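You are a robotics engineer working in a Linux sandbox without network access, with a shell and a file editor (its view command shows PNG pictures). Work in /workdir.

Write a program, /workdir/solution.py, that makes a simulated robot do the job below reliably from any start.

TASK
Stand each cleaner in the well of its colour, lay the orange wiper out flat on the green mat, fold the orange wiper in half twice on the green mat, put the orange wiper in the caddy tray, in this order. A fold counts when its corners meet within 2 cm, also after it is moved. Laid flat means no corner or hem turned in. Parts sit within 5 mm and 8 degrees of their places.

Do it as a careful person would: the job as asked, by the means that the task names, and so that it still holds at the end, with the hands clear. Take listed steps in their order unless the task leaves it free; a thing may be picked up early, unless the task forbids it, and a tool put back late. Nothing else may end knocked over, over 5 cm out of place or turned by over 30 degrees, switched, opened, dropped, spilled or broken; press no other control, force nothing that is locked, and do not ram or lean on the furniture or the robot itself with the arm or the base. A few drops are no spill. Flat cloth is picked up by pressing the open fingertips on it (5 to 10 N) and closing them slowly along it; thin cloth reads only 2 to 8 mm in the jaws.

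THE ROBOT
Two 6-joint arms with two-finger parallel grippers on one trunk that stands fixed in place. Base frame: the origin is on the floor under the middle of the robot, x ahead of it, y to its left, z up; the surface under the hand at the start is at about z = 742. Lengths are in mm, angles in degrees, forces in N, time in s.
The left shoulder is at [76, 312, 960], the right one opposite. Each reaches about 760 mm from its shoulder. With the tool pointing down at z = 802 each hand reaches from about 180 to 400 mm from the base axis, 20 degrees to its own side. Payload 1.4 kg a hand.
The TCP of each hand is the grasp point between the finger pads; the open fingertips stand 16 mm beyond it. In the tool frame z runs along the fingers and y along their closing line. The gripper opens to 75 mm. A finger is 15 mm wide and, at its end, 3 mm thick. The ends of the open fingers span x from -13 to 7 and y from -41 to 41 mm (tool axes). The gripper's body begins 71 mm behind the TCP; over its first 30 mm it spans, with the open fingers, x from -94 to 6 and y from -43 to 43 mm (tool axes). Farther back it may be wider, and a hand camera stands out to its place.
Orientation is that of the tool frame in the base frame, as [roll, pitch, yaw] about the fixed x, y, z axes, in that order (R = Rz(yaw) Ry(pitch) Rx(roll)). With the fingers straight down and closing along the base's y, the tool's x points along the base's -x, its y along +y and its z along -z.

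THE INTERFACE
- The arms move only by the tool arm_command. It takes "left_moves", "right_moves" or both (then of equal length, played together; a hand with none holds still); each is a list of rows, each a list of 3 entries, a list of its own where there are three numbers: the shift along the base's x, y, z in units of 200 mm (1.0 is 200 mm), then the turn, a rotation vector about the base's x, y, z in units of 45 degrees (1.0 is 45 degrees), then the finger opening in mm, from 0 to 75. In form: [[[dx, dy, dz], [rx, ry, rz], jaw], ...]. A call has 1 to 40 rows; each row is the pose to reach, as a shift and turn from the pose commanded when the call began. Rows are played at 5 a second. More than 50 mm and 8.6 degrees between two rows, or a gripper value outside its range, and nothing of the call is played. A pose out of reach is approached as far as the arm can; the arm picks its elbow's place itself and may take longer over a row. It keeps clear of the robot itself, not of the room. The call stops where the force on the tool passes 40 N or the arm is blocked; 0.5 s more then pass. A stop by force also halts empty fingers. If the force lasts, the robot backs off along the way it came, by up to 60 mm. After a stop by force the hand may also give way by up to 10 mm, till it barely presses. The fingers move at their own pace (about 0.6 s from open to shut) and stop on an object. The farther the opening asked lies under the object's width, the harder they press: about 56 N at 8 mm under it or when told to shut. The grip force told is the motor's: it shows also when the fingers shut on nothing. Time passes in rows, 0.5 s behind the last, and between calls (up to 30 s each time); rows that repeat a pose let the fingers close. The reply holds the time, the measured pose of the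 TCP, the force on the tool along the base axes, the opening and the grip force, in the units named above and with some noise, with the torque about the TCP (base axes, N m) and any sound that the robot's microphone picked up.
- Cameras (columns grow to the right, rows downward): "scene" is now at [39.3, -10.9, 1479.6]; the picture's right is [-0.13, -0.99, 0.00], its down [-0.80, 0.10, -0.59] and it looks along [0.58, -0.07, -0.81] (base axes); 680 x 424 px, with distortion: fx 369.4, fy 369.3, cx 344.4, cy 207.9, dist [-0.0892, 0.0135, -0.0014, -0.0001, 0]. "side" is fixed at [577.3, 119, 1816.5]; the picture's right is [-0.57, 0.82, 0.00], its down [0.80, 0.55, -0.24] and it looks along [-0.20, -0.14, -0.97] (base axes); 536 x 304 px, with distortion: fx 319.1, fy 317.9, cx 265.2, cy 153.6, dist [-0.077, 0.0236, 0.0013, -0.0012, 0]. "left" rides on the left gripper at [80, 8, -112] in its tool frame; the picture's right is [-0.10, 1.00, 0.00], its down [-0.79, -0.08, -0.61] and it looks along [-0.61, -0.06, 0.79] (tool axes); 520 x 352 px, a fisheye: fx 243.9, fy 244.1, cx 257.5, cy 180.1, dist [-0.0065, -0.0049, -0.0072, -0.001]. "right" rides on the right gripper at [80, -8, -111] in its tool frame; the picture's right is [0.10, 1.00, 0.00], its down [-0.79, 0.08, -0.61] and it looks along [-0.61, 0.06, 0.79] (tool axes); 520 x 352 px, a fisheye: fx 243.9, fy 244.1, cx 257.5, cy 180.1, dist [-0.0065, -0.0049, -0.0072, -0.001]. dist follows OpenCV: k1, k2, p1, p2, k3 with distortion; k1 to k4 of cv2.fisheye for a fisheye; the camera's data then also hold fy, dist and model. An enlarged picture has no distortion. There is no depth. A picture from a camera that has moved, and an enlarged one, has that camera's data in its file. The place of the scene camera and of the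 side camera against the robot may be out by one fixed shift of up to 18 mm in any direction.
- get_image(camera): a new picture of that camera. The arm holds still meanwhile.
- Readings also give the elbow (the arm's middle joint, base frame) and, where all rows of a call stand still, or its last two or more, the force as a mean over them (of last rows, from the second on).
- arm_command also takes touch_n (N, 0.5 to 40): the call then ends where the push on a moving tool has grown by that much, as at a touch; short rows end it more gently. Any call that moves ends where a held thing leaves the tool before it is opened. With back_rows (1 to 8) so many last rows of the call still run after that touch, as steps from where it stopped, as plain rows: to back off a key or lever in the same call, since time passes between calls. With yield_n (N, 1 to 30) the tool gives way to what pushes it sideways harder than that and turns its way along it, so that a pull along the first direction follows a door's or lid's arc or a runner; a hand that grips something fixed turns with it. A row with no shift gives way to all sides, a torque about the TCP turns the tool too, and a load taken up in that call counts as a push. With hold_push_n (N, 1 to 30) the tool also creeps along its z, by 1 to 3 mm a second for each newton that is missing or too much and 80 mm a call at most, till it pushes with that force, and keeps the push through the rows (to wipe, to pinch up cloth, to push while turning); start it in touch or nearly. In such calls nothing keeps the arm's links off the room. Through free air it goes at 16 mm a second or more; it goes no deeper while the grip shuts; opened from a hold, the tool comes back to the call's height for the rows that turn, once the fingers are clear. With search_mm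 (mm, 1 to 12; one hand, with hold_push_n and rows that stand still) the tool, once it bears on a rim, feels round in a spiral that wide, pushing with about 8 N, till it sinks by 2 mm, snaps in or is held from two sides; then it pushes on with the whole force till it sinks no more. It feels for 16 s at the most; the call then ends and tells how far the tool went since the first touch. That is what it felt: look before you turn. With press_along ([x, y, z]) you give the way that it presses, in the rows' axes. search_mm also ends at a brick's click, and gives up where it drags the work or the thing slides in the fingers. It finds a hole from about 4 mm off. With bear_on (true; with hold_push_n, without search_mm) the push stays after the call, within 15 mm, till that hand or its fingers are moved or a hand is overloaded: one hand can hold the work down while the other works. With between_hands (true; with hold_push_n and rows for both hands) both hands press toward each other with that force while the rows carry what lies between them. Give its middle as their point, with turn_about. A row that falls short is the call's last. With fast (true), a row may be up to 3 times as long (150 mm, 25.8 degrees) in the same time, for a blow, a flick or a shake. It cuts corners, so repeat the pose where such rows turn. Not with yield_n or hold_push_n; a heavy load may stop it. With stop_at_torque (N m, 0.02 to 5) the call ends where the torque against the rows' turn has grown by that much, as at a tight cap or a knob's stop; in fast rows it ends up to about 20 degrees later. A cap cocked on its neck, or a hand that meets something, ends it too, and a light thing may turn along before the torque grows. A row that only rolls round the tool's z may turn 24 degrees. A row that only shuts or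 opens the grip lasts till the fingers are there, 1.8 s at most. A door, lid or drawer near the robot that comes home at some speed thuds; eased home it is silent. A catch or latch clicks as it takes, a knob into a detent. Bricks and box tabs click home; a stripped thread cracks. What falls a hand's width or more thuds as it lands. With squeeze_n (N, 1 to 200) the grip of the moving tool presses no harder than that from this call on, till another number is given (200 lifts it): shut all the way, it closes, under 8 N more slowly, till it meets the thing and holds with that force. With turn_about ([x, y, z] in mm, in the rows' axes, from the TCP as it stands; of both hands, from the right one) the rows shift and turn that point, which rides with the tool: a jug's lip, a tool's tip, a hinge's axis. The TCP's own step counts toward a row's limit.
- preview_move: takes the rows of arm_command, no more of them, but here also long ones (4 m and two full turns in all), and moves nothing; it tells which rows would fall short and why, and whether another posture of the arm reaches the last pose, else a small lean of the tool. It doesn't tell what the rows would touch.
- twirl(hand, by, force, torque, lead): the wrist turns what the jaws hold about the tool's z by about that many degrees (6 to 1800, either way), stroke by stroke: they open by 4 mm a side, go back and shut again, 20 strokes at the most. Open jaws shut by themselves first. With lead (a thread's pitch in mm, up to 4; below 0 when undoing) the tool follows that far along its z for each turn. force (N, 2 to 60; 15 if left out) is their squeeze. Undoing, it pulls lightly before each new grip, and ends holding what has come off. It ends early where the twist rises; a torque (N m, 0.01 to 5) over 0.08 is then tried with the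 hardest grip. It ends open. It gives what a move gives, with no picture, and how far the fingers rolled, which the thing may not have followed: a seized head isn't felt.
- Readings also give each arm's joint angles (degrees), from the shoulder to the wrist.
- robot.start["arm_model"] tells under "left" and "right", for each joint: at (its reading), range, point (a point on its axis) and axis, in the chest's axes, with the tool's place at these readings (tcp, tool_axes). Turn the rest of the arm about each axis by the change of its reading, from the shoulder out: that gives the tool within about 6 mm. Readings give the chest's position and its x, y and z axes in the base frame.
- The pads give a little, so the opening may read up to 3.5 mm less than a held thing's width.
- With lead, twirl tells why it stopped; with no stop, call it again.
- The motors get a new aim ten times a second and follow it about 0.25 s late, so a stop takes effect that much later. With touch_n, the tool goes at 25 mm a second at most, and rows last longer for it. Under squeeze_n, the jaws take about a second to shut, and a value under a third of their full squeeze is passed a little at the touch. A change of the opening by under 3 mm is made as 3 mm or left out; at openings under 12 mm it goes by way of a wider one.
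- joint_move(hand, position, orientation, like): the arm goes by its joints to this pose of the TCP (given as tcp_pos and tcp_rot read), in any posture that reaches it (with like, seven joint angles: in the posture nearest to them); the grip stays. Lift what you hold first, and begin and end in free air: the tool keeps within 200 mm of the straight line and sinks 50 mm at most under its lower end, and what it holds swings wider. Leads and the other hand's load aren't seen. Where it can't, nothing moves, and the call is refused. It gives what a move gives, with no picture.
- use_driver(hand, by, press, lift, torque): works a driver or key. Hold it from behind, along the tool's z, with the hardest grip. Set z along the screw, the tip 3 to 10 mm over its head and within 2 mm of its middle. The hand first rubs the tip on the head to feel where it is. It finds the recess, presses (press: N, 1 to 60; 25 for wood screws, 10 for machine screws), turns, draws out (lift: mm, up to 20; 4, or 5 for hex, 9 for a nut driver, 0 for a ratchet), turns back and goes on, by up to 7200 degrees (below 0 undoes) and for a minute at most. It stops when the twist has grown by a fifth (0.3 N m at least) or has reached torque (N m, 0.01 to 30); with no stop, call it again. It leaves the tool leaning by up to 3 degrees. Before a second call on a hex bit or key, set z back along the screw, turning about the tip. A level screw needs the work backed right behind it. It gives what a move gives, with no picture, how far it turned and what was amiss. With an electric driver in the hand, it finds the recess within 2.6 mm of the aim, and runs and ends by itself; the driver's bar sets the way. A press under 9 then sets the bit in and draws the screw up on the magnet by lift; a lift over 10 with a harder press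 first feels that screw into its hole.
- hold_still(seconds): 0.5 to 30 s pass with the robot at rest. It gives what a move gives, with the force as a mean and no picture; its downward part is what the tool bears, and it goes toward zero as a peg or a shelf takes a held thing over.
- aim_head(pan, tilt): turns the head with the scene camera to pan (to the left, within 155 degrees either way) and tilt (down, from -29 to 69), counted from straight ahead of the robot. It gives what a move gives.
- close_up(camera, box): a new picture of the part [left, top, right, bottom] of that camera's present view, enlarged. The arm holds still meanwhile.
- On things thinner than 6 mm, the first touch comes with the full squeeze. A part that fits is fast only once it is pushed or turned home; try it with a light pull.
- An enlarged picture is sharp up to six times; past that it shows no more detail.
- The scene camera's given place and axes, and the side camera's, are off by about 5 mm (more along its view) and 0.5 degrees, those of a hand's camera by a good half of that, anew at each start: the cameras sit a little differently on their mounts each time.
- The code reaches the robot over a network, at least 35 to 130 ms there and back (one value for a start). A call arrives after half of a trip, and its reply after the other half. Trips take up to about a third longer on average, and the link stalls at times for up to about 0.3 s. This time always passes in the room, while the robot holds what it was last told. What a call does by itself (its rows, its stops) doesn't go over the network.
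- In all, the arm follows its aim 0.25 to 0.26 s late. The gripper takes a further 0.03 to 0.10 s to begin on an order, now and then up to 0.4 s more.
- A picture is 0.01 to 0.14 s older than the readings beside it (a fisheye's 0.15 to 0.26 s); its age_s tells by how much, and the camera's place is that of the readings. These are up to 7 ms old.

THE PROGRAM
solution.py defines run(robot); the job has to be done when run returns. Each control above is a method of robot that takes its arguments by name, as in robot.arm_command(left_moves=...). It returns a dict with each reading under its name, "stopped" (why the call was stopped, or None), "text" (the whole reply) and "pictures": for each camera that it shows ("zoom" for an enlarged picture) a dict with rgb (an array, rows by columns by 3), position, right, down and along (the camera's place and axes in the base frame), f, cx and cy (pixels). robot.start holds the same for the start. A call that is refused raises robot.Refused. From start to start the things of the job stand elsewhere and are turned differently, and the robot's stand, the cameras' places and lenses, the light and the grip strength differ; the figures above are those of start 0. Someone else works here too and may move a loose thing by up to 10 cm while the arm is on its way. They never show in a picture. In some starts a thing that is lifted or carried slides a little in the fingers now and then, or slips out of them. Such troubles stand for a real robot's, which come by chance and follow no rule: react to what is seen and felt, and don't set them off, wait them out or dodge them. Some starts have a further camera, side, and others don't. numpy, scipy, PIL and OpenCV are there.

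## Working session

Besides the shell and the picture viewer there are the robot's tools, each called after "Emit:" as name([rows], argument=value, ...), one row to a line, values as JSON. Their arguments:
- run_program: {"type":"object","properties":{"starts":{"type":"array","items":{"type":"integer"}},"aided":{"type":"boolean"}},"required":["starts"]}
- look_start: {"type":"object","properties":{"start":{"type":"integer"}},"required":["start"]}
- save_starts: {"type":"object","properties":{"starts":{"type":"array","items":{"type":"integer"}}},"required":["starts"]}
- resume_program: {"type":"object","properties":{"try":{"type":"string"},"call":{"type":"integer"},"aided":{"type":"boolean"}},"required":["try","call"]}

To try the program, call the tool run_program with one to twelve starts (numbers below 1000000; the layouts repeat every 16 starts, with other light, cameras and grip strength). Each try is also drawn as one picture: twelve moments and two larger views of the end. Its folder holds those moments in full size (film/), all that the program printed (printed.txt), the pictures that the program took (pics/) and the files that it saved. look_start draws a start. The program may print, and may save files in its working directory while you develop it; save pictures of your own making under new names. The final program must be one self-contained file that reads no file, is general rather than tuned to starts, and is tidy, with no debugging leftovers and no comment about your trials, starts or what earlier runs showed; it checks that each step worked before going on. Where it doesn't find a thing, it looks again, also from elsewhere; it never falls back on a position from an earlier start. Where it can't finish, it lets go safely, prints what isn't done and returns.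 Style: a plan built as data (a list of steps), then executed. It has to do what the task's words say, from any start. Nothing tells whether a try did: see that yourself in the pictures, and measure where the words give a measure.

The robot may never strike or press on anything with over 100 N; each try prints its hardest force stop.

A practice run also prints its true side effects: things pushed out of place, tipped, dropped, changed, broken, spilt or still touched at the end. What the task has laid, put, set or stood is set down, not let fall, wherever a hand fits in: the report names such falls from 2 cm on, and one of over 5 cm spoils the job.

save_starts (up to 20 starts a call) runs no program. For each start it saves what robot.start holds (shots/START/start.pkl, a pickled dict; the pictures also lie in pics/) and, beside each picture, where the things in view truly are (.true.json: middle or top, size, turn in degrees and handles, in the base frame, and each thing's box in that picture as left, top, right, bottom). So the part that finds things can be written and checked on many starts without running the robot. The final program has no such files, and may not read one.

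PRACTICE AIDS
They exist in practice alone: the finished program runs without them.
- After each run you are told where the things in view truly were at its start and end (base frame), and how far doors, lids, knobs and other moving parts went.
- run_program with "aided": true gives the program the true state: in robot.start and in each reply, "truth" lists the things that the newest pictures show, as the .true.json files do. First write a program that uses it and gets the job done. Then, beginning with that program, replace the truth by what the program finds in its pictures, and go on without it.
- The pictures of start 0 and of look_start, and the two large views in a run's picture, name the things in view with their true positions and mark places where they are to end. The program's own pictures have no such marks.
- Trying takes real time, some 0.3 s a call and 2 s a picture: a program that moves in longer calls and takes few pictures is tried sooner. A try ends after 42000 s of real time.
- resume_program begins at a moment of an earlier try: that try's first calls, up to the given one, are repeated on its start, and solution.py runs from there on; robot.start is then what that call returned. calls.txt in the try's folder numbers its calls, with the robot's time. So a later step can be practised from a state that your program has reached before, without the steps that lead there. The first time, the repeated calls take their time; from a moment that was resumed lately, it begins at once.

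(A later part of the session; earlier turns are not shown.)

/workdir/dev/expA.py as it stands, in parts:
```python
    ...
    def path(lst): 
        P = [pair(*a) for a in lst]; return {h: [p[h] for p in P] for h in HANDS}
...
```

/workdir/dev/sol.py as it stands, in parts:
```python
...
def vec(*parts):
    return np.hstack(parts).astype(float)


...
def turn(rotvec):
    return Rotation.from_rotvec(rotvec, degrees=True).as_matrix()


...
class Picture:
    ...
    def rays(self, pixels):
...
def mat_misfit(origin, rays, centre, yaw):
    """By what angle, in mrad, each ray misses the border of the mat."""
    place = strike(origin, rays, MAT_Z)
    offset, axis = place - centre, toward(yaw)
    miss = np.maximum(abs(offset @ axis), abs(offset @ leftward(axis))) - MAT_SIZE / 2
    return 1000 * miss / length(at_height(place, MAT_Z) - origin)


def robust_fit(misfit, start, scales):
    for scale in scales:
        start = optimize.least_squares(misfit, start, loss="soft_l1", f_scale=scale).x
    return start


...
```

```bash
cd /workdir
cat > dev/calfit.py <<'EOF'
import sys; sys.path.insert(0,'/workdir/dev')
from sol import *
import pickle
np.set_printoptions(precision=1,suppress=True,linewidth=220)
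def pnp(pose,pos,rays,mat):
    P,R=pose; eye=(pos-P)@R; r=rays@R
    def f(x): return vec(mat_misfit(P+x[:3]+R@turn(x[3:])@eye, r@(R@turn(x[3:])).T, mat,0.), x[:3]/20, x[3:]/3)
    x=robust_fit(f,np.zeros(6),(40,5)); s=optimize.least_squares(f,x,loss='soft_l1',f_scale=1.5)
    return s.x,np.median(abs(f(s.x))),np.sqrt(np.diag(np.linalg.inv(s.jac.T@s.jac)))
if __name__=='__main__':
  for run in sys.argv[1:]:
    for d in pickle.load(open(run+'/calib.pkl','rb')):
        if d['hand']=='left' and run!=sys.argv[1]: continue
        x,e,sd=pnp(d['pose'],d['pos'],d['rays'],d['mat'])
        if sd[:3].max()>2.5 or e>1.5: continue
        ex='' if d['early'] is None else pnp(d['pose'],*d['early'],d['mat'])[0]-x
        q=np.delete(d['q'],2)
        print(d['hand'][0],q.round().astype(int),'pitch',round(q[1]+q[2]+q[3]-180),'dp',x[:3],'dr',x[3:],ex)
EOF
python3 dev/calfit.py runs/007_start6 runs/007_start2
```

```text
l [ 54   4 121  18  90   1] pitch -37 dp [-1.5 -2.1 -5.3] dr [-0.3 -0.9 -1. ] [-0.3  0.6  0.1  0.   0.1 -0. ]
l [ 52   9 106  35  83 -13] pitch -30 dp [-3.3 -3.9 -5.9] dr [-0.4 -0.8 -0.9] [ 0.1  0.  -0.7 -0.1 -0.1 -0.1]
l [65 35 68 66 99 41] pitch -11 dp [ -0.2  -0.5 -10. ] dr [ 0.1 -0.5 -1.5] [ 0.5  0.8 -0.8 -0.   0.1  0. ]
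l [66 24 86 59 99 39] pitch -11 dp [-2.5 -2.  -8.8] dr [-0.3 -0.4 -1.5] 
l [ 69   2 108  42 106  28] pitch -28 dp [-1. -2. -9.] dr [-0.  -0.6 -1.2] 
l [58 13 88 65 91  2] pitch -14 dp [-2.8 -3.9 -7.8] dr [-0.3 -1.  -1.2] 
l [ 68  17  99  40 106  32] pitch -23 dp [-0.4 -0.5 -8.5] dr [-0.  -0.6 -1.3] 
l [ 34  41  62  70  60 -77] pitch -7 dp [-2.7 -3.9 -4.6] dr [-1.  -0.6 -1. ] 
l [60 32 59 80 93 23] pitch -9 dp [-1.6 -2.9 -9.1] dr [-0.  -0.7 -1.5] 
l [ 48  34  72  61  84 -27] pitch -13 dp [-2.8 -3.4 -6.7] dr [-0.6 -0.9 -1.2] 
l [ 65   3 104  43 100  17] pitch -30 dp [-0.6 -2.5 -8.5] dr [ 0.  -0.7 -1.1] 
l [ 42  22  70  74  80 -37] pitch -14 dp [-3.  -5.4 -6. ] dr [-0.7 -1.  -1.1] 
l [ 69  27  65  75 102  45] pitch -13 dp [ -2.   -2.3 -10.5] dr [ 0.1 -0.5 -1.4] 
l [ 47  46  51  76  80 -62] pitch -6 dp [-2.8 -3.3 -7.2] dr [-0.8 -0.6 -1.2] 
l [ 44   1 112  32  73 -22] pitch -35 dp [-3.6 -4.9 -4.7] dr [-0.4 -0.8 -0.7] 
l [ 35  10 110  30  62 -38] pitch -30 dp [-2.9 -3.5 -2.8] dr [-0.6 -0.9 -0.7] 
l [ 72  35  68  66 106  54] pitch -12 dp [ -1.2  -0.8 -10.9] dr [-0.  -0.4 -1.4] 
l [ 68  27  81  59 103  42] pitch -13 dp [ -1.4  -1.1 -10.3] dr [-0.  -0.5 -1.3] 
l [ 29  44  50  80  52 -80] pitch -6 dp [-1.3 -3.1 -4.1] dr [-1.1 -0.6 -1. ] 
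l [ 34  28  87  49  56 -62] pitch -16 dp [-2.7 -3.1 -4.2] dr [-0.8 -0.7 -0.9] 
l [ 38  35  64  72  78 -57] pitch -9 dp [-1.5 -3.4 -5.6] dr [-0.8 -0.9 -1.3] 
l [ 71  35  56  76 106  51] pitch -14 dp [ -2.3  -2.  -11. ] dr [ 0.1 -0.4 -1.4] 
r [ 29  11 108  58  94  51] pitch -3 dp [ 5.9 -5.8 -0.6] dr [ 2.1 -0.9 -1.5] [ 0.1 -0.9  0.5 -0.1 -0.  -0. ]
r [27 20 96 63 90 30] pitch -1 dp [ 5.9 -3.  -0.3] dr [ 2.1 -0.1 -1.6] [-0.3 -0.1  0.2 -0.  -0.   0.1]
r [ 42 -36 142  48 100  22] pitch -26 dp [ 8.9 -4.5 -2. ] dr [ 1.9  0.4 -1.7] [-0.1  0.3  0.4  0.  -0.1  0.3]
r [ 33   9 104  63  96  53] pitch -4 dp [ 6.1 -5.1 -0.9] dr [ 2.1 -1.  -1.6] 
r [ 72  -2 110  78 125 101] pitch 6 dp [10.9 -5.3  1.2] dr [ 0.6 -2.7 -2.1] 
r [ -8 -12 111  73  63 -72] pitch -9 dp [ 0.5  4.1 -1.5] dr [-1.1  1.4 -0.8] 
r [ 16   3 101  75  86 -70] pitch -1 dp [ 0.5  3.1 -0. ] dr [-0.8  1.5 -1.2] 
r [ 50 -18 123  65 101  50] pitch -10 dp [ 9.5 -5.5 -1.6] dr [ 2.2 -0.8 -1.8] 
r [ 28 -39 137  54  93   8] pitch -28 dp [ 5.6 -2.2 -2.6] dr [ 1.6  0.8 -1.6] 
r [ 44 -29 128  67  98  30] pitch -14 dp [ 7.8 -3.2 -2. ] dr [ 2.1 -0.1 -1.9] 
r [-11   0 108  75  70 -97] pitch 2 dp [-0.4  7.2 -0.2] dr [-1.6  0.9 -1. ] 
r [ 62  -1 122  60 110  92] pitch 1 dp [10.3 -8.6 -0.1] dr [ 1.2 -2.4 -1.9] 
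r [ 54 -20 118  73 104  55] pitch -10 dp [ 9.9 -4.5 -1.5] dr [ 2.2 -1.1 -2. ] 
r [ -4  -6 125  54  66 -72] pitch -8 dp [ 0.1  5.2 -0.4] dr [-1.   1.5 -0.9] 
r [ 62 -10 126  59 109  76] pitch -5 dp [12.2 -7.7 -0.6] dr [ 1.9 -1.9 -1.9] 
r [ 31 -17 123  63  91   1] pitch -12 dp [ 5.8 -1.7 -1.2] dr [ 1.6  1.  -1.6] 
r [ 68 -31 133  63 122  65] pitch -15 dp [13.2 -5.5  0.5] dr [ 1.8 -1.3 -2.4] 
r [ 24  -5 112  67  91  -2] pitch -6 dp [ 5.2 -1.  -0.7] dr [ 1.5  1.  -1.4] 
r [ 31  28  77  80  91 -17] pitch 6 dp [6.2 1.  0.3] dr [ 1.3  1.3 -1.1] 
r [ 48 -31 140  54 102  34] pitch -18 dp [10.1 -5.1 -1.4] dr [ 2.1 -0.1 -1.8] 
r [ 49 -39 133  56 113  34] pitch -30 dp [10.8 -6.  -1.4] dr [ 1.7  0.1 -2.2] 
r [ 25  -8 114  68  91   1] pitch -6 dp [ 5.3 -1.2 -1.3] dr [ 1.6  0.9 -1.5] 
r [-14 -36 138  51  85  -6] pitch -27 dp [-4.8  3.5 -2.2] dr [1.1 0.4 2.2] [0. 0. 0. 0. 0. 0.]
r [-14 -36 138  51  86  -5] pitch -27 dp [-4.8  2.8 -2.2] dr [1.2 0.4 2.4] [-0.  0. -0. -0. -0.  0.]
r [-14 -36 138  51  86  -5] pitch -27 dp [-4.8  3.  -2. ] dr [1.2 0.4 2.4] [-0. -0. -0. -0. -0.  0.]
r [-29   7  99  77  56 -94] pitch 2 dp [-6.7 -2.7 -2.9] dr [-1.   1.7  2.4] 
r [-12 -38 137  56  75 -28] pitch -25 dp [-6.6 -1.2 -2.3] dr [0.9 1.  2.5] 
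r [-27   7 110  61  64 -87] pitch -2 dp [-7.2 -1.5 -1.5] dr [-0.7  1.7  2.3] 
r [  3   7 109  60  88 -24] pitch -4 dp [-5.8 -1.4  2.5] dr [1.  0.8 2.2] 
r [-3 42 66 80 82 43] pitch 8 dp [1.5 6.1 1.9] dr [ 1.6 -1.3  2.2] 
r [ 31  -2 110  67 102  70] pitch -4 dp [0.6 1.5 0.6] dr [ 0.6 -1.6  2.1] 
r [ 30 -38 141  47 106  26] pitch -30 dp [-2.5 -0.4 -1.8] dr [ 1.1 -0.4  2.1] 
r [ 36 -13 122  58 111  59] pitch -13 dp [-0.5  0.3  0.3] dr [ 0.7 -1.3  2.2] 
r [ 8  4 97 74 90 -6] pitch -6 dp [-5.5 -0.9  1.9] dr [1.3 0.4 2.2] 
r [  1   9  99  70  84 -71] pitch -2 dp [-5.2 -5.1  2.9] dr [-0.1  1.6  2.1] 
r [ 30 -26 138  51 105  39] pitch -18 dp [-1.3  0.1 -0.2] dr [ 1.1 -0.9  2.2] 
r [ 10  17 101  59  94  45] pitch -3 dp [-1.4  3.3  1.9] dr [ 1.3 -1.1  2. ] 
r [  4 -35 129  52  83 -10] pitch -34 dp [-5.4 -1.9 -2.9] dr [0.9 0.6 2.3] 
r [  5  -9 129  48  86 -15] pitch -12 dp [-5.4 -1.6  1.3] dr [1.1 0.6 2.3] 
r [  4   8 114  52  83 -51] pitch -6 dp [-5.7 -3.1  2.6] dr [0.4 1.5 2.1] 
r [ 7 28 82 73 87 42] pitch 2 dp [-0.4  2.   2. ] dr [ 1.4 -1.2  2.4] 
r [ 37 -10 117  64 106  63] pitch -8 dp [-0.3  1.4  0.6] dr [ 0.6 -1.4  2. ] 
r [ 12  18  90  74  92 -38] pitch 2 dp [-4.5 -2.7  3.9] dr [0.9 1.1 2.1] 
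r [-34 -16 127  61  51 -78] pitch -8 dp [-7.3 -1.5 -4.5] dr [-0.6  1.7  2.6] 
```

```bash
cd /workdir && ls -la . src dev && cat build.sh
```

```text
.:
total 76
drwxr-xr-x  9 agent agent  4096 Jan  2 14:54 .
drwxr-xr-x 22 root  root   4096 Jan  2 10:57 ..
-rwxr-xr-x  1 agent agent   244 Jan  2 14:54 build.sh
drwxr-xr-x  3 agent agent  4096 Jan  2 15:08 dev
-rw-r--r--  1 agent agent   823 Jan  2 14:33 mont.py
drwxr-xr-x  2 agent agent  4096 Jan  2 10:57 pics
drwxr-xr-x 14 agent agent  4096 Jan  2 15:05 runs
drwxr-xr-x 38 agent agent  4096 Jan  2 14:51 shots
-rw-r--r--  1 agent agent 28526 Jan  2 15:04 solution.py
drwxr-xr-x  2 agent agent  4096 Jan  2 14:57 src
drwxr-xr-x  3 agent agent  4096 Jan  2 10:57 start0
drwxr-xr-x  2 agent agent  4096 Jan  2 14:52 v

dev:
total 72
drwxr-xr-x 3 agent agent  4096 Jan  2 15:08 .
drwxr-xr-x 9 agent agent  4096 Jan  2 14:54 ..
drwxr-xr-x 2 agent agent  4096 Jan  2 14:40 __pycache__
-rw-r--r-- 1 agent agent   992 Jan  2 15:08 calfit.py
-rw-r--r-- 1 agent agent  2522 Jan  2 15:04 devtools.py
-rw-r--r-- 1 agent agent  4715 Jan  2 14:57 expA.py
-rw-r--r-- 1 agent agent  1483 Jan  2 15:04 expB.py
-rw-r--r-- 1 agent agent  1521 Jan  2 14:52 gm.py
-rw-r--r-- 1 agent agent  5084 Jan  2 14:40 lib0.py
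-rw-r--r-- 1 agent agent  2421 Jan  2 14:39 poseerr.py
-rw-r--r-- 1 agent agent 24521 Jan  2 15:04 sol.py

src:
total 44
drwxr-xr-x 2 agent agent 4096 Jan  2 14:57 .
drwxr-xr-x 9 agent agent 4096 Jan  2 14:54 ..
-rw-r--r-- 1 agent agent 6044 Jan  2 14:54 10_geometry.py
-rw-r--r-- 1 agent agent 8388 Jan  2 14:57 20_rig.py
-rw-r--r-- 1 agent agent 2468 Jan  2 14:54 30_vision.py
-rw-r--r-- 1 agent agent 3486 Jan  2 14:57 40_bench.py
-rw-r--r-- 1 agent agent 4135 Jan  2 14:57 60_cloth.py
#!/bin/bash
# ./build.sh [extra files appended]  -> solution.py ; also dev/sol.py (sources only, importable)
cd /workdir; cat src/*.py > dev/sol.py; cat src/*.py "$@" > solution.py; python3 -c "import ast;ast.parse(open('solution.py').read())"
```

```bash
cd /workdir && cat src/10_geometry.py src/20_rig.py
```

```text
"""Stand four cleaners in their wells, then spread, fold and stow a wiper.

Lengths are in mm and angles in degrees. Places are given in a frame that is
the robot's base frame as the scene camera sees it, levelled on the green mat.
"""
import itertools
from collections import namedtuple

import cv2
import numpy as np
from scipy import ndimage, optimize
from scipy.spatial.transform import Rotation

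HANDS = ("left", "right")
OTHER = {"left": "right", "right": "left"}
SIDE = {"left": 1.0, "right": -1.0}
UP = np.array([0.0, 0.0, 1.0])

MAT_Z, MAT_SIZE = 742.0, 376.0
TABLE_Z = 740.0
WIPER_SIZE = 300.0
FINGERTIP = np.array([0.0, 0.0, 14.0])

Pose = namedtuple("Pose", "pos rot")


class Trouble(Exception):
    """A step did not work out."""


# ---------------------------------------------------------------- geometry

def vec(*parts):
    return np.hstack(parts).astype(float)


def length(v):
    return np.linalg.norm(v, axis=-1)


def unit(v):
    return v / np.maximum(length(v), 1e-9)[..., None]


def heading(v):
    return np.degrees(np.arctan2(v[..., 1], v[..., 0]))


def toward(angle):
    angle = np.radians(angle)
    return np.stack([np.cos(angle), np.sin(angle)], axis=-1)


def leftward(v):
    return np.stack([-v[..., 1], v[..., 0]], axis=-1)


def wrap(angle, period=360.0):
    return (angle + period / 2) % period - period / 2


def at_height(xy, z):
    xy = np.asarray(xy, float)[..., :2]
    return np.concatenate([xy, np.broadcast_to(z, xy.shape[:-1])[..., None]], axis=-1)


def turn(rotvec):
    return Rotation.from_rotvec(rotvec, degrees=True).as_matrix()


def turn_between(start, end):
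    return Rotation.from_matrix(end @ start.T).as_rotvec(degrees=True)


def tool(azimuth, lean):
    """Tool axes with a level closing line and the fingers leaning toward azimuth."""
    angles = np.stack(np.broadcast_arrays(azimuth, np.negative(lean)), axis=-1)
    return Rotation.from_euler("ZY", angles, degrees=True).as_matrix() * [-1.0, 1.0, -1.0]


def tip_pose(point, rot):
    """The pose that puts the fingertips at a point."""
    return Pose(point - rot @ FINGERTIP, rot)


def shifted(pose, shift):
    return Pose(pose.pos + shift, pose.rot)


def between(start, end, share):
    return Pose(start.pos + share * (end.pos - start.pos),
                turn(share * turn_between(start.rot, end.rot)) @ start.rot)


# --------------------------------------------------------- arm and gripper

def arm_base(hand):
    return vec(60.0, 300.0 * SIDE[hand])


def joint_room(hand, pos, rot):
    """Degrees left to the nearest joint limit at these poses; below 0 if out of reach."""
    upper_arm, forearm, forearm_bend = 264.0, np.hypot(245.0, 60.0), np.degrees(np.arctan2(60.0, 245.0))
    wrist = pos - rot @ vec(44.0, 0.0, 166.3) - vec(arm_base(hand), 960.0)
    swing = heading(wrist)
    ahead, across = at_height(toward(swing), 0.0), at_height(leftward(toward(swing)), 0.0)
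    fingers = rot[..., 2]
    pitch = -np.arctan2(np.sum(fingers * ahead, -1), -fingers[..., 2])
    yaw = np.degrees(np.arcsin(np.clip(np.sum(fingers * across, -1), -1, 1)))
    hinge = ahead * np.cos(pitch)[..., None] - UP * np.sin(pitch)[..., None]
    roll = np.degrees(np.arctan2(np.sum(hinge * rot[..., 1], -1), -np.sum(hinge * rot[..., 0], -1)))
    out = length(wrist[..., :2]) - 20.0 + 74.0 * np.sin(pitch)
    rise = wrist[..., 2] + 74.0 * np.cos(pitch)
    span = np.hypot(out, rise)
    bend = np.arccos(np.clip((span ** 2 - upper_arm ** 2 - forearm ** 2) / (2 * upper_arm * forearm), -1, 1))
    shoulder = np.degrees(np.arctan2(out, rise)
                          - np.arctan2(forearm * np.sin(bend), upper_arm + forearm * np.cos(bend)))
    elbow = np.degrees(bend) + forearm_bend
    flex = np.degrees(pitch) + 180.0 - shoulder - elbow
    return np.min([110 - abs(swing), shoulder + 60, 118 - shoulder, np.degrees(bend) - 12, 170 - elbow,
                   88 - abs(flex), 70 - abs(yaw), 118 - abs(roll)], axis=0)


def gripper_points(opening):
    """Points on the surface of the hand, in the tool frame."""
    points = []
    for z, back, thick in ((15, -8, 3), (5, -13, 4), (-5, -21, 7), (-16, -30, 10), (-28, -41, 15),
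                           (-39, -55, 22), (-48, -72, 29), (-55, -95, 31), (-70, -95, 31)):
        for x in np.linspace(back, 7, 2 + int(-back / 14)):
            points += [(x, side * (opening / 2 + out), z)
                       for side in (-1, 1) for out in np.linspace(0, thick, 2 + thick // 16)]
    points += itertools.product(np.linspace(-94, 6, 8), np.linspace(-46, 46, 7), (-64, -88))
    for z in (-105, -125, -145, -170, -200, -240):
        points += [(*(vec(-44, 0) + 32 * toward(angle)), z) for angle in range(0, 360, 30)]
    points += itertools.product((-120, -95), (-30, 0, 30), (-138, -170, -200))
    points += [(x, 0, -118) for x in range(0, 70, 14)]
    points += itertools.product((66, 84, 102), (-22, 0, 22), (-102, -120, -138))
    return np.array(points, float)


class Post(namedtuple("Post", "centre radius top")):
    """An upright cylinder that stands on the table."""

    def distance(self, points):
        return outside(length(points[..., :2] - self.centre) - self.radius, points[..., 2] - self.top)


class Block(namedtuple("Block", "centre yaw half bottom top")):
    """An upright box."""

    def distance(self, points):
        axis, offset = toward(self.yaw), points[..., :2] - self.centre
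        flat = outside(abs(offset @ axis) - self.half[0], abs(offset @ leftward(axis)) - self.half[1])
        return outside(flat, np.maximum(points[..., 2] - self.top, self.bottom - points[..., 2]))


def outside(a, b):
    return np.hypot(np.maximum(a, 0), np.maximum(b, 0)) + np.minimum(np.maximum(a, b), 0)


def clearance(pos, rot, points, obstacles):
    """The least distance from tool points at these poses to the obstacles."""
    cloud = points @ np.swapaxes(rot, -1, -2) + pos[..., None, :]
    return np.min([thing.distance(cloud).min(axis=-1) for thing in obstacles], axis=0)


ROBOT_SHELF = Block(vec(0, 0), 0.0, (168.0, 410.0), 805.0, 863.0)


# ------------------------------------------------------- cameras and motion

class Picture:
    """A picture together with the place and lens of its camera."""

    def __init__(self, data):
        self.rgb = data["rgb"]
        self.pos = np.array(data["position"], float)
        axes = np.array([data["right"], data["down"], data["along"]], float).T
        self.rot = Rotation.from_matrix(axes).as_matrix()
        self.lens = np.array([[data["f"], 0, data["cx"]], [0, data.get("fy", data["f"]), data["cy"]], [0, 0, 1.0]])
        self.dist = np.array(data["dist"], float) if "dist" in data else np.zeros(5)
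        self.fisheye = data.get("model") == "fisheye"
        self.size = vec(self.rgb.shape[1], self.rgb.shape[0])

    def pixels(self, points):
        x, y, z = np.moveaxis((np.asarray(points, float) - self.pos) @ self.rot, -1, 0)
        if self.fisheye:
            off = np.maximum(np.hypot(x, y), 1e-9)
            angle = np.minimum(np.arctan2(off, z), 1.3)
            scale = angle * np.polyval(vec(self.dist[::-1], 1), angle ** 2) / off
            x, y = x * scale, y * scale
        else:
            k1, k2, p1, p2, k3 = self.dist
            x, y = x / np.maximum(z, 1e-3), y / np.maximum(z, 1e-3)
            r2 = x * x + y * y
            scale = np.polyval([k3, k2, k1, 1], np.minimum(r2, 2.5))
            x, y = (x * scale + 2 * p1 * x * y + p2 * (r2 + 2 * x * x),
                    y * scale + 2 * p2 * x * y + p1 * (r2 + 2 * y * y))
        return np.stack([x, y], axis=-1) * self.lens.diagonal()[:2] + self.lens[:2, 2]

    def rays(self, pixels):
        pixels = np.asarray(pixels, float)
        flat = pixels.reshape(-1, 1, 2)
        if self.fisheye:
            plane = cv2.fisheye.undistortPoints(flat, self.lens, self.dist)
        else:
            plane = cv2.undistortPointsIter(flat, self.lens, self.dist, None, None, (3, 20, 1e-6))
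        return unit(at_height(plane.reshape(pixels.shape), 1.0)) @ self.rot.T

    def places(self, pixels, z):
        """Where the rays through these pixels come down to height z."""
        return strike(self.pos, self.rays(pixels), z)

    def inside(self, pixels, margin=0):
        return np.all((pixels >= margin) & (pixels <= self.size - 1 - margin), axis=-1)


def strike(origin, rays, z):
    return origin[:2] + rays[..., :2] * ((z - origin[2]) / np.minimum(rays[..., 2], -1e-3))[..., None]


def sample(image, pixels):
    """Interpolated values of an image at any array of pixel places."""
    if image.ndim == 3:
        return np.stack([sample(image[..., k], pixels) for k in range(image.shape[2])], axis=-1)
    return ndimage.map_coordinates(image, [pixels[..., 1], pixels[..., 0]], np.float32, order=1, mode="nearest")


class Rig:
    """The robot, with the corrections found for its hands and its scene camera."""

    def __init__(self, robot):
        self.robot = robot
        self.state = dict(robot.start)
        self.jaw = {hand: min(75.0, self.state[hand + "_width"]) for hand in HANDS}
        self.offset = {name: np.zeros(3) for name in HANDS + ("scene",)}
        self.twist = {name: np.eye(3) for name in HANDS + ("scene",)}
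        self.lenses = dict(robot.start["pictures"])
        self.mounts = {}
        for hand in HANDS:
            pose, picture = self.pose(hand), Picture(self.lenses[hand])
            self.mounts[hand] = Pose((picture.pos - pose.pos) @ pose.rot, pose.rot.T @ picture.rot)

    def call(self, control, **arguments):
        try:
            reply = getattr(self.robot, control)(**arguments)
        except self.robot.Refused as refusal:
            raise Trouble(f"{control} was refused: {refusal}") from None
        self.state.update(reply)
        return reply

    def pose(self, hand):
        rot = Rotation.from_euler("xyz", self.state[hand + "_tcp_rot"], degrees=True).as_matrix()
        return Pose(self.state[hand + "_tcp_pos"] + self.offset[hand], rot @ self.twist[hand])

    def tip(self, hand):
        pose = self.pose(hand)
        return pose.pos + pose.rot @ FINGERTIP

    def width(self, hand):
        return self.state[hand + "_width"]

    def room(self, hand, pos, rot):
        return joint_room(hand, pos - self.offset[hand], rot @ self.twist[hand].T)

    def placed(self, camera, data):
        picture = Picture(data)
        if camera == "scene":
            picture.pos = picture.pos + self.offset[camera]
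            picture.rot = self.twist[camera] @ picture.rot
        else:
            pose = self.pose(camera)
            change = pose.rot @ self.twist[camera] @ pose.rot.T
            read = pose.pos - self.offset[camera]
            picture.pos = pose.pos + change @ (picture.pos - read)
            picture.rot = change @ picture.rot
        return picture

    def look(self, camera):
        self.lenses[camera] = self.call("get_image", camera=camera)["pictures"][camera]
        return self.placed(camera, self.lenses[camera])

    def view(self, camera):
        """The geometry of a camera's whole view as it is now, without a new picture."""
        picture = self.placed(camera, self.lenses[camera])
        if camera != "scene":
            pose, mount = self.pose(camera), self.mounts[camera]
            picture.pos, picture.rot = pose.pos + pose.rot @ mount.pos, pose.rot @ mount.rot
        return picture

    def look_at(self, camera, points):
        """An enlarged picture that takes in these points."""
        view = self.view(camera)
        pixels = np.clip(view.pixels(points).reshape(-1, 2), 0, view.size)
        middle = (pixels.min(axis=0) + pixels.max(axis=0)) / 2
        half = np.minimum(np.maximum(np.ptp(pixels, axis=0) / 2 + 2, view.size / 12), view.size / 2)
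        middle = np.clip(middle, half, view.size - half)
        box = [int(edge) for edge in vec(middle - half, middle + half)]
        return self.placed(camera, self.call("close_up", camera=camera, box=box)["pictures"]["zoom"])

    def wait(self, seconds):
        self.call("hold_still", seconds=seconds)

    def play(self, tracks, jaws=None, **options):
        """Play one pose a row for each hand in tracks; tell why the motion stopped, if it did."""
        count = len(next(iter(tracks.values())))
        openings = {hand: np.broadcast_to((jaws or {}).get(hand, self.jaw[hand]), count) for hand in tracks}
        origin = {hand: self.pose(hand) for hand in tracks}
        for part in np.array_split(np.arange(count), -(-count // 40)):
            moves = {hand + "_moves": [[((track[k].pos - origin[hand].pos) / 200).tolist(),
                                        (turn_between(origin[hand].rot, track[k].rot) / 45).tolist(),
                                        float(openings[hand][k])] for k in part]
                     for hand, track in tracks.items()}
            stopped = self.call("arm_command", **moves, **options)["stopped"]
            for hand, track in tracks.items():
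                origin[hand], self.jaw[hand] = track[part[-1]], float(openings[hand][part[-1]])
            if stopped:
                return stopped
        return None

    def move(self, routes, step=42.0, jaws=None, **options):
        """Lead the hands through their waypoints together, at up to step mm a row."""
        routes = {hand: [self.pose(hand)] + (route if isinstance(route, list) else [route])
                  for hand, route in routes.items()}
        legs = np.max([[max(length(b.pos - a.pos) / step, length(turn_between(a.rot, b.rot)) / 8.0, 1e-3)
                        for a, b in zip(route, route[1:])] for route in routes.values()], axis=0)
        ends = np.cumsum(vec(0, legs))
        pace = np.ones(int(np.ceil(ends[-1])) + (1 if ends[-1] > 2 else 0))
        pace[[0, -1]] = 0.5
        marks = np.interp(np.cumsum(pace) / pace.sum() * ends[-1], ends, np.arange(len(ends)))
        leg = np.minimum(marks.astype(int), len(legs) - 1)
        tracks = {hand: [between(route[k], route[k + 1], mark - k) for k, mark in zip(leg, marks)]
                  for hand, route in routes.items()}
        return self.play(tracks, jaws, **options)

    def grip(self, jaws, rows=1, **options):
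        """Move only the fingers, evenly over so many rows."""
        return self.play({hand: [self.pose(hand)] * rows for hand in jaws},
                         {hand: np.linspace(self.jaw[hand], jaw, rows + 1)[1:] for hand, jaw in jaws.items()},
                         **options)
```

```bash
cd /workdir && cat src/30_vision.py src/40_bench.py src/60_cloth.py
```

```text
# ------------------------------------------------------------------- seeing

# Hue from, hue to and least saturation.
COLOURS = {"mat": (80, 185, 0.12), "orange": (15, 36, 0.5), "red": (-15, 15, 0.6), "blue": (195, 235, 0.45),
           "green": (105, 160, 0.48), "yellow": (35.5, 58, 0.52)}


def hsv(rgb):
    shape = rgb.shape
    return cv2.cvtColor(np.float32(rgb).reshape(-1, 1, 3) / 255, cv2.COLOR_RGB2HSV).reshape(shape)


def coloured(rgb, colour):
    low, high, saturation = COLOURS[colour]
    hue, sat, value = np.moveaxis(hsv(rgb), -1, 0)
    return (abs(wrap(hue - (low + high) / 2)) < (high - low) / 2) & (sat > saturation) & (value > 0.14)


def mask_of(picture, colour):
    smooth = cv2.GaussianBlur(np.float32(picture.rgb), (0, 0), 0.8)
    return ndimage.binary_opening(coloured(smooth, colour))


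def largest(mask):
    labels, count = ndimage.label(mask)
    return labels == 1 + np.argmax(np.bincount(labels.ravel(), minlength=count + 2)[1:])


def outline(mask):
    contours = cv2.findContours(np.uint8(mask), cv2.RETR_EXTERNAL, cv2.CHAIN_APPROX_NONE)[0]
    return max(contours, key=len)[:, 0].astype(float) if contours else np.zeros((0, 2))


def mat_border(picture):
    """Pixels on the line between the mat and the bare table."""
    border = outline(largest(mask_of(picture, "mat")))
    if len(border) < 100:
        return border[:0]
    normal = leftward(unit(np.roll(border, -3, axis=0) - np.roll(border, 3, axis=0)))
    across = border[:, None] + normal[:, None] * np.arange(-4, 4.1, 0.25)[:, None]
    rgb = sample(picture.rgb, across)
    grey = rgb.mean(axis=-1)
    dark, light = grey[:, :4].mean(axis=1), grey[:, -4:].mean(axis=1)
    good = (light > dark + 35) & (rgb[:, -1, 2] > 0.72 * light) & picture.inside(border, 5)
    share = np.clip((grey - dark[:, None]) / np.maximum(light - dark, 1)[:, None], 0, 1)
    return (border + normal * (4.125 - 0.25 * share.sum(axis=1))[:, None])[good]


def mat_misfit(origin, rays, centre, yaw):
    """By what angle, in mrad, each ray misses the border of the mat."""
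    place = strike(origin, rays, MAT_Z)
    offset, axis = place - centre, toward(yaw)
    miss = np.maximum(abs(offset @ axis), abs(offset @ leftward(axis))) - MAT_SIZE / 2
    return 1000 * miss / length(at_height(place, MAT_Z) - origin)


def robust_fit(misfit, start, scales):
    for scale in scales:
        start = optimize.least_squares(misfit, start, loss="soft_l1", f_scale=scale).x
    return start


# ---------------------------------------------------------------- the bench

class Bench:
    """What is known about the things on the table, and the ways to find out."""

    def __init__(self, rig):
        self.rig = rig
        self.mat, self.mat_yaw = None, 0.0
        self.fixtures = []

    def on_mat(self, ahead, left):
        axis = toward(self.mat_yaw)
        return self.mat + np.multiply.outer(ahead, axis) + np.multiply.outer(left, leftward(axis))

    def park(self, *hands):
        """Raise the hands and draw them aside, out of the scene camera's way."""
        rig, routes = self.rig, {}
        for hand in hands:
            now = rig.pose(hand)
            rest = Pose(vec(250, 500 * SIDE[hand], 1010), tool(35 * SIDE[hand], 15))
            routes[hand] = [shifted(now, UP * np.clip(950 - now.pos[2], 0, 200)), rest]
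        rig.move(routes, jaws=dict.fromkeys(hands, 75))

    def find_mat(self):
        """Turn the head to the mat, find its place and level the scene camera on it."""
        rig = self.rig
        picture = Picture(rig.lenses["scene"])
        for pan in (None, 0, -35, 35):
            if pan is not None:
                rig.call("aim_head", pan=pan, tilt=58)
                picture = rig.look("scene")
            border = mat_border(picture)
            if len(border) > 100:
                break
        else:
            raise Trouble("the green mat is not to be seen")
        rough = np.median(picture.places(border, MAT_Z), axis=0)
        rig.call("aim_head", pan=float(heading(rough + [100, 100])), tilt=58)
        picture = rig.look("scene")
        rays = picture.rays(mat_border(picture))
        centre, _, yaw = cv2.minAreaRect(np.float32(strike(picture.pos, rays, MAT_Z)))

        def misfit(x):
            miss = mat_misfit(picture.pos + UP * x[3], rays @ turn(vec(x[4:], 0)).T, x[:2], x[2])
            return vec(miss, x[3] / 30, x[4:] * 3)

        x = robust_fit(misfit, vec(centre, wrap(yaw, 90), 0, 0, 0), (10, 1))
        if np.median(abs(misfit(x))) > 1.5:
            raise Trouble("the green mat does not have the outline it should")
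        self.mat, self.mat_yaw = x[:2], x[2]
        rig.offset["scene"], rig.twist["scene"] = UP * x[3], turn(vec(x[4:], 0))

    def true_hands(self):
        """Find how far each hand lies from its readings, by its camera's views of the mat."""
        rig = self.rig
        for hand in HANDS:
            azimuth = heading(self.mat - arm_base(hand))
            shots = []
            for back, z, swing, lean in ((110, 990, 0, 12), (150, 900, -30 * SIDE[hand], 30)):
                spot = self.mat - back * toward(azimuth + swing)
                rig.move({hand: Pose(at_height(spot, z), tool(azimuth + swing, lean))}, jaws={hand: 0})
                picture, pose = rig.look(hand), rig.pose(hand)
                shots.append((pose, (picture.pos - pose.pos) @ pose.rot, picture.rays(mat_border(picture)) @ pose.rot))

            def misfit(x):
                misses = [mat_misfit(pose.pos + x[:3] + pose.rot @ turn(x[3:]) @ eye,
                                     rays @ (pose.rot @ turn(x[3:])).T, self.mat, self.mat_yaw)
                          for pose, eye, rays in shots]
                return vec(*misses, x[:3] / 5, x[3:])

            x = robust_fit(misfit, np.zeros(6), (40, 5))
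            LOG(hand, x.round(1), np.median(abs(misfit(x))).round(1))
            rig.offset[hand], rig.twist[hand] = x[:3], turn(x[3:])
            self.park(hand)


# ---------------------------------------------------------------- the wiper

class Wiper:
    """Handling of the orange wiper."""

    def __init__(self, bench):
        self.bench, self.rig = bench, bench.rig

    def outline(self, tag="outline"):
        """The wiper's outline on the table, anticlockwise, a point every 2 mm."""
        area = at_height(self.bench.on_mat(vec(-230, -230, 260, 260), vec(-330, 240, -330, 240)), MAT_Z)
        picture = self.rig.look_at("scene", area)
        border = picture.places(outline(largest(mask_of(picture, "orange"))), MAT_Z + 3)
        if len(border) < 40:
            raise Trouble("the wiper is not to be seen")
        border = ndimage.gaussian_filter1d(border, 1.0, axis=0, mode="wrap")
        if cv2.contourArea(np.float32(border), True) < 0:
            border = border[::-1]
        closed = np.vstack([border, border[:1]])
        walked = np.cumsum(vec(0, length(np.diff(closed, axis=0))))
        steps = np.arange(0, walked[-1], 2.0)
        border = np.stack([np.interp(steps, walked, closed[:, k]) for k in (0, 1)], axis=-1)
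        SHOT(picture, tag, marks=TRUTH('orange wiper')['own_corners'] if TRUTH('orange wiper') else [], extra=dict(border=border, mat=self.bench.mat)); CLOTH(tag)
        return border

    def stance(self, hand, points, azimuth, play=90, opening=40, leaning=0):
        """The tool axes, nearest to those wished for, with which the fingertips reach all points."""
        azimuths, leans = np.meshgrid(np.arange(-180, 180, 5.0), np.arange(-30, 76, 5.0))
        off = abs(wrap(azimuths - azimuth, 180))
        azimuths, leans, off = (a[off <= play] for a in (azimuths, leans, off))
        rots = tool(azimuths, leans)
        pos = np.array(points)[:, None] - rots @ FINGERTIP
        room = self.rig.room(hand, pos, rots).min(axis=0)
        cost = off + 0.7 * abs(leans - leaning) + 2 * np.maximum(15 - room, 0)
        body = gripper_points(opening)
        for k in sorted(np.flatnonzero(room > 4), key=cost.__getitem__):
            floor = (pos[:, k, 2, None] + body[body[:, 2] < -35] @ rots[k][2]).min() - MAT_Z
            if min(floor, clearance(pos[:, k], rots[k], body, self.bench.fixtures).min()) > 12:
                return rots[k]
        raise Trouble(f"the {hand} hand cannot reach {np.round(points[0])}")

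    def aloft(self, hand, point, azimuth=None):
        """An easy pose with the fingertips at a point in the air."""
        if azimuth is None:
            azimuth = heading(point[:2] - arm_base(hand))
        leans = np.arange(0, 91, 2.0)
        rots = tool(azimuth, leans)
        room = self.rig.room(hand, point - rots @ FINGERTIP, rots)
        return tip_pose(point, rots[np.argmax(np.minimum(room, 12))])

    def pinch(self, spots, opening=34, push=6):
        """Press the open fingertips on the cloth and shut them; spots gives place and tool axes for each hand."""
        rig = self.rig
        poses = {hand: tip_pose(at_height(spot, MAT_Z + 2), rot) for hand, (spot, rot) in spots.items()}
        rig.move({hand: [between(rig.pose(hand), shifted(pose, 100 * UP), 0)._replace(pos=at_height(rig.pose(hand).pos, max(rig.pose(hand).pos[2], 850))),
                         shifted(pose, 100 * UP), shifted(pose, 25 * UP)] for hand, pose in poses.items()},
                 jaws=dict.fromkeys(spots, opening))
        rig.move({hand: shifted(pose, 2 * UP) for hand, pose in poses.items()}, step=12)
        for hand in spots: HAND(hand, f'down {spots[hand][0]}')
        rig.play({hand: [rig.pose(hand)] * 10 for hand in spots},
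                 dict.fromkeys(spots, vec([opening] * 3, np.linspace(opening, 0, 6), 0)),
                 hold_push_n=push, press_along=[0, 0, -1])
        for hand in spots: HAND(hand, 'shut')
        rig.move({hand: shifted(rig.pose(hand), 30 * UP) for hand in spots}, step=20)
        for hand in spots: HAND(hand, 'up')
        return all(rig.width(hand) > 0.5 for hand in spots)

    def let_go(self, *hands):
        rig = self.rig
        rig.grip(dict.fromkeys(hands, 30), rows=2)
        rig.move({hand: shifted(rig.pose(hand), 90 * UP) for hand in hands}, step=30)
```

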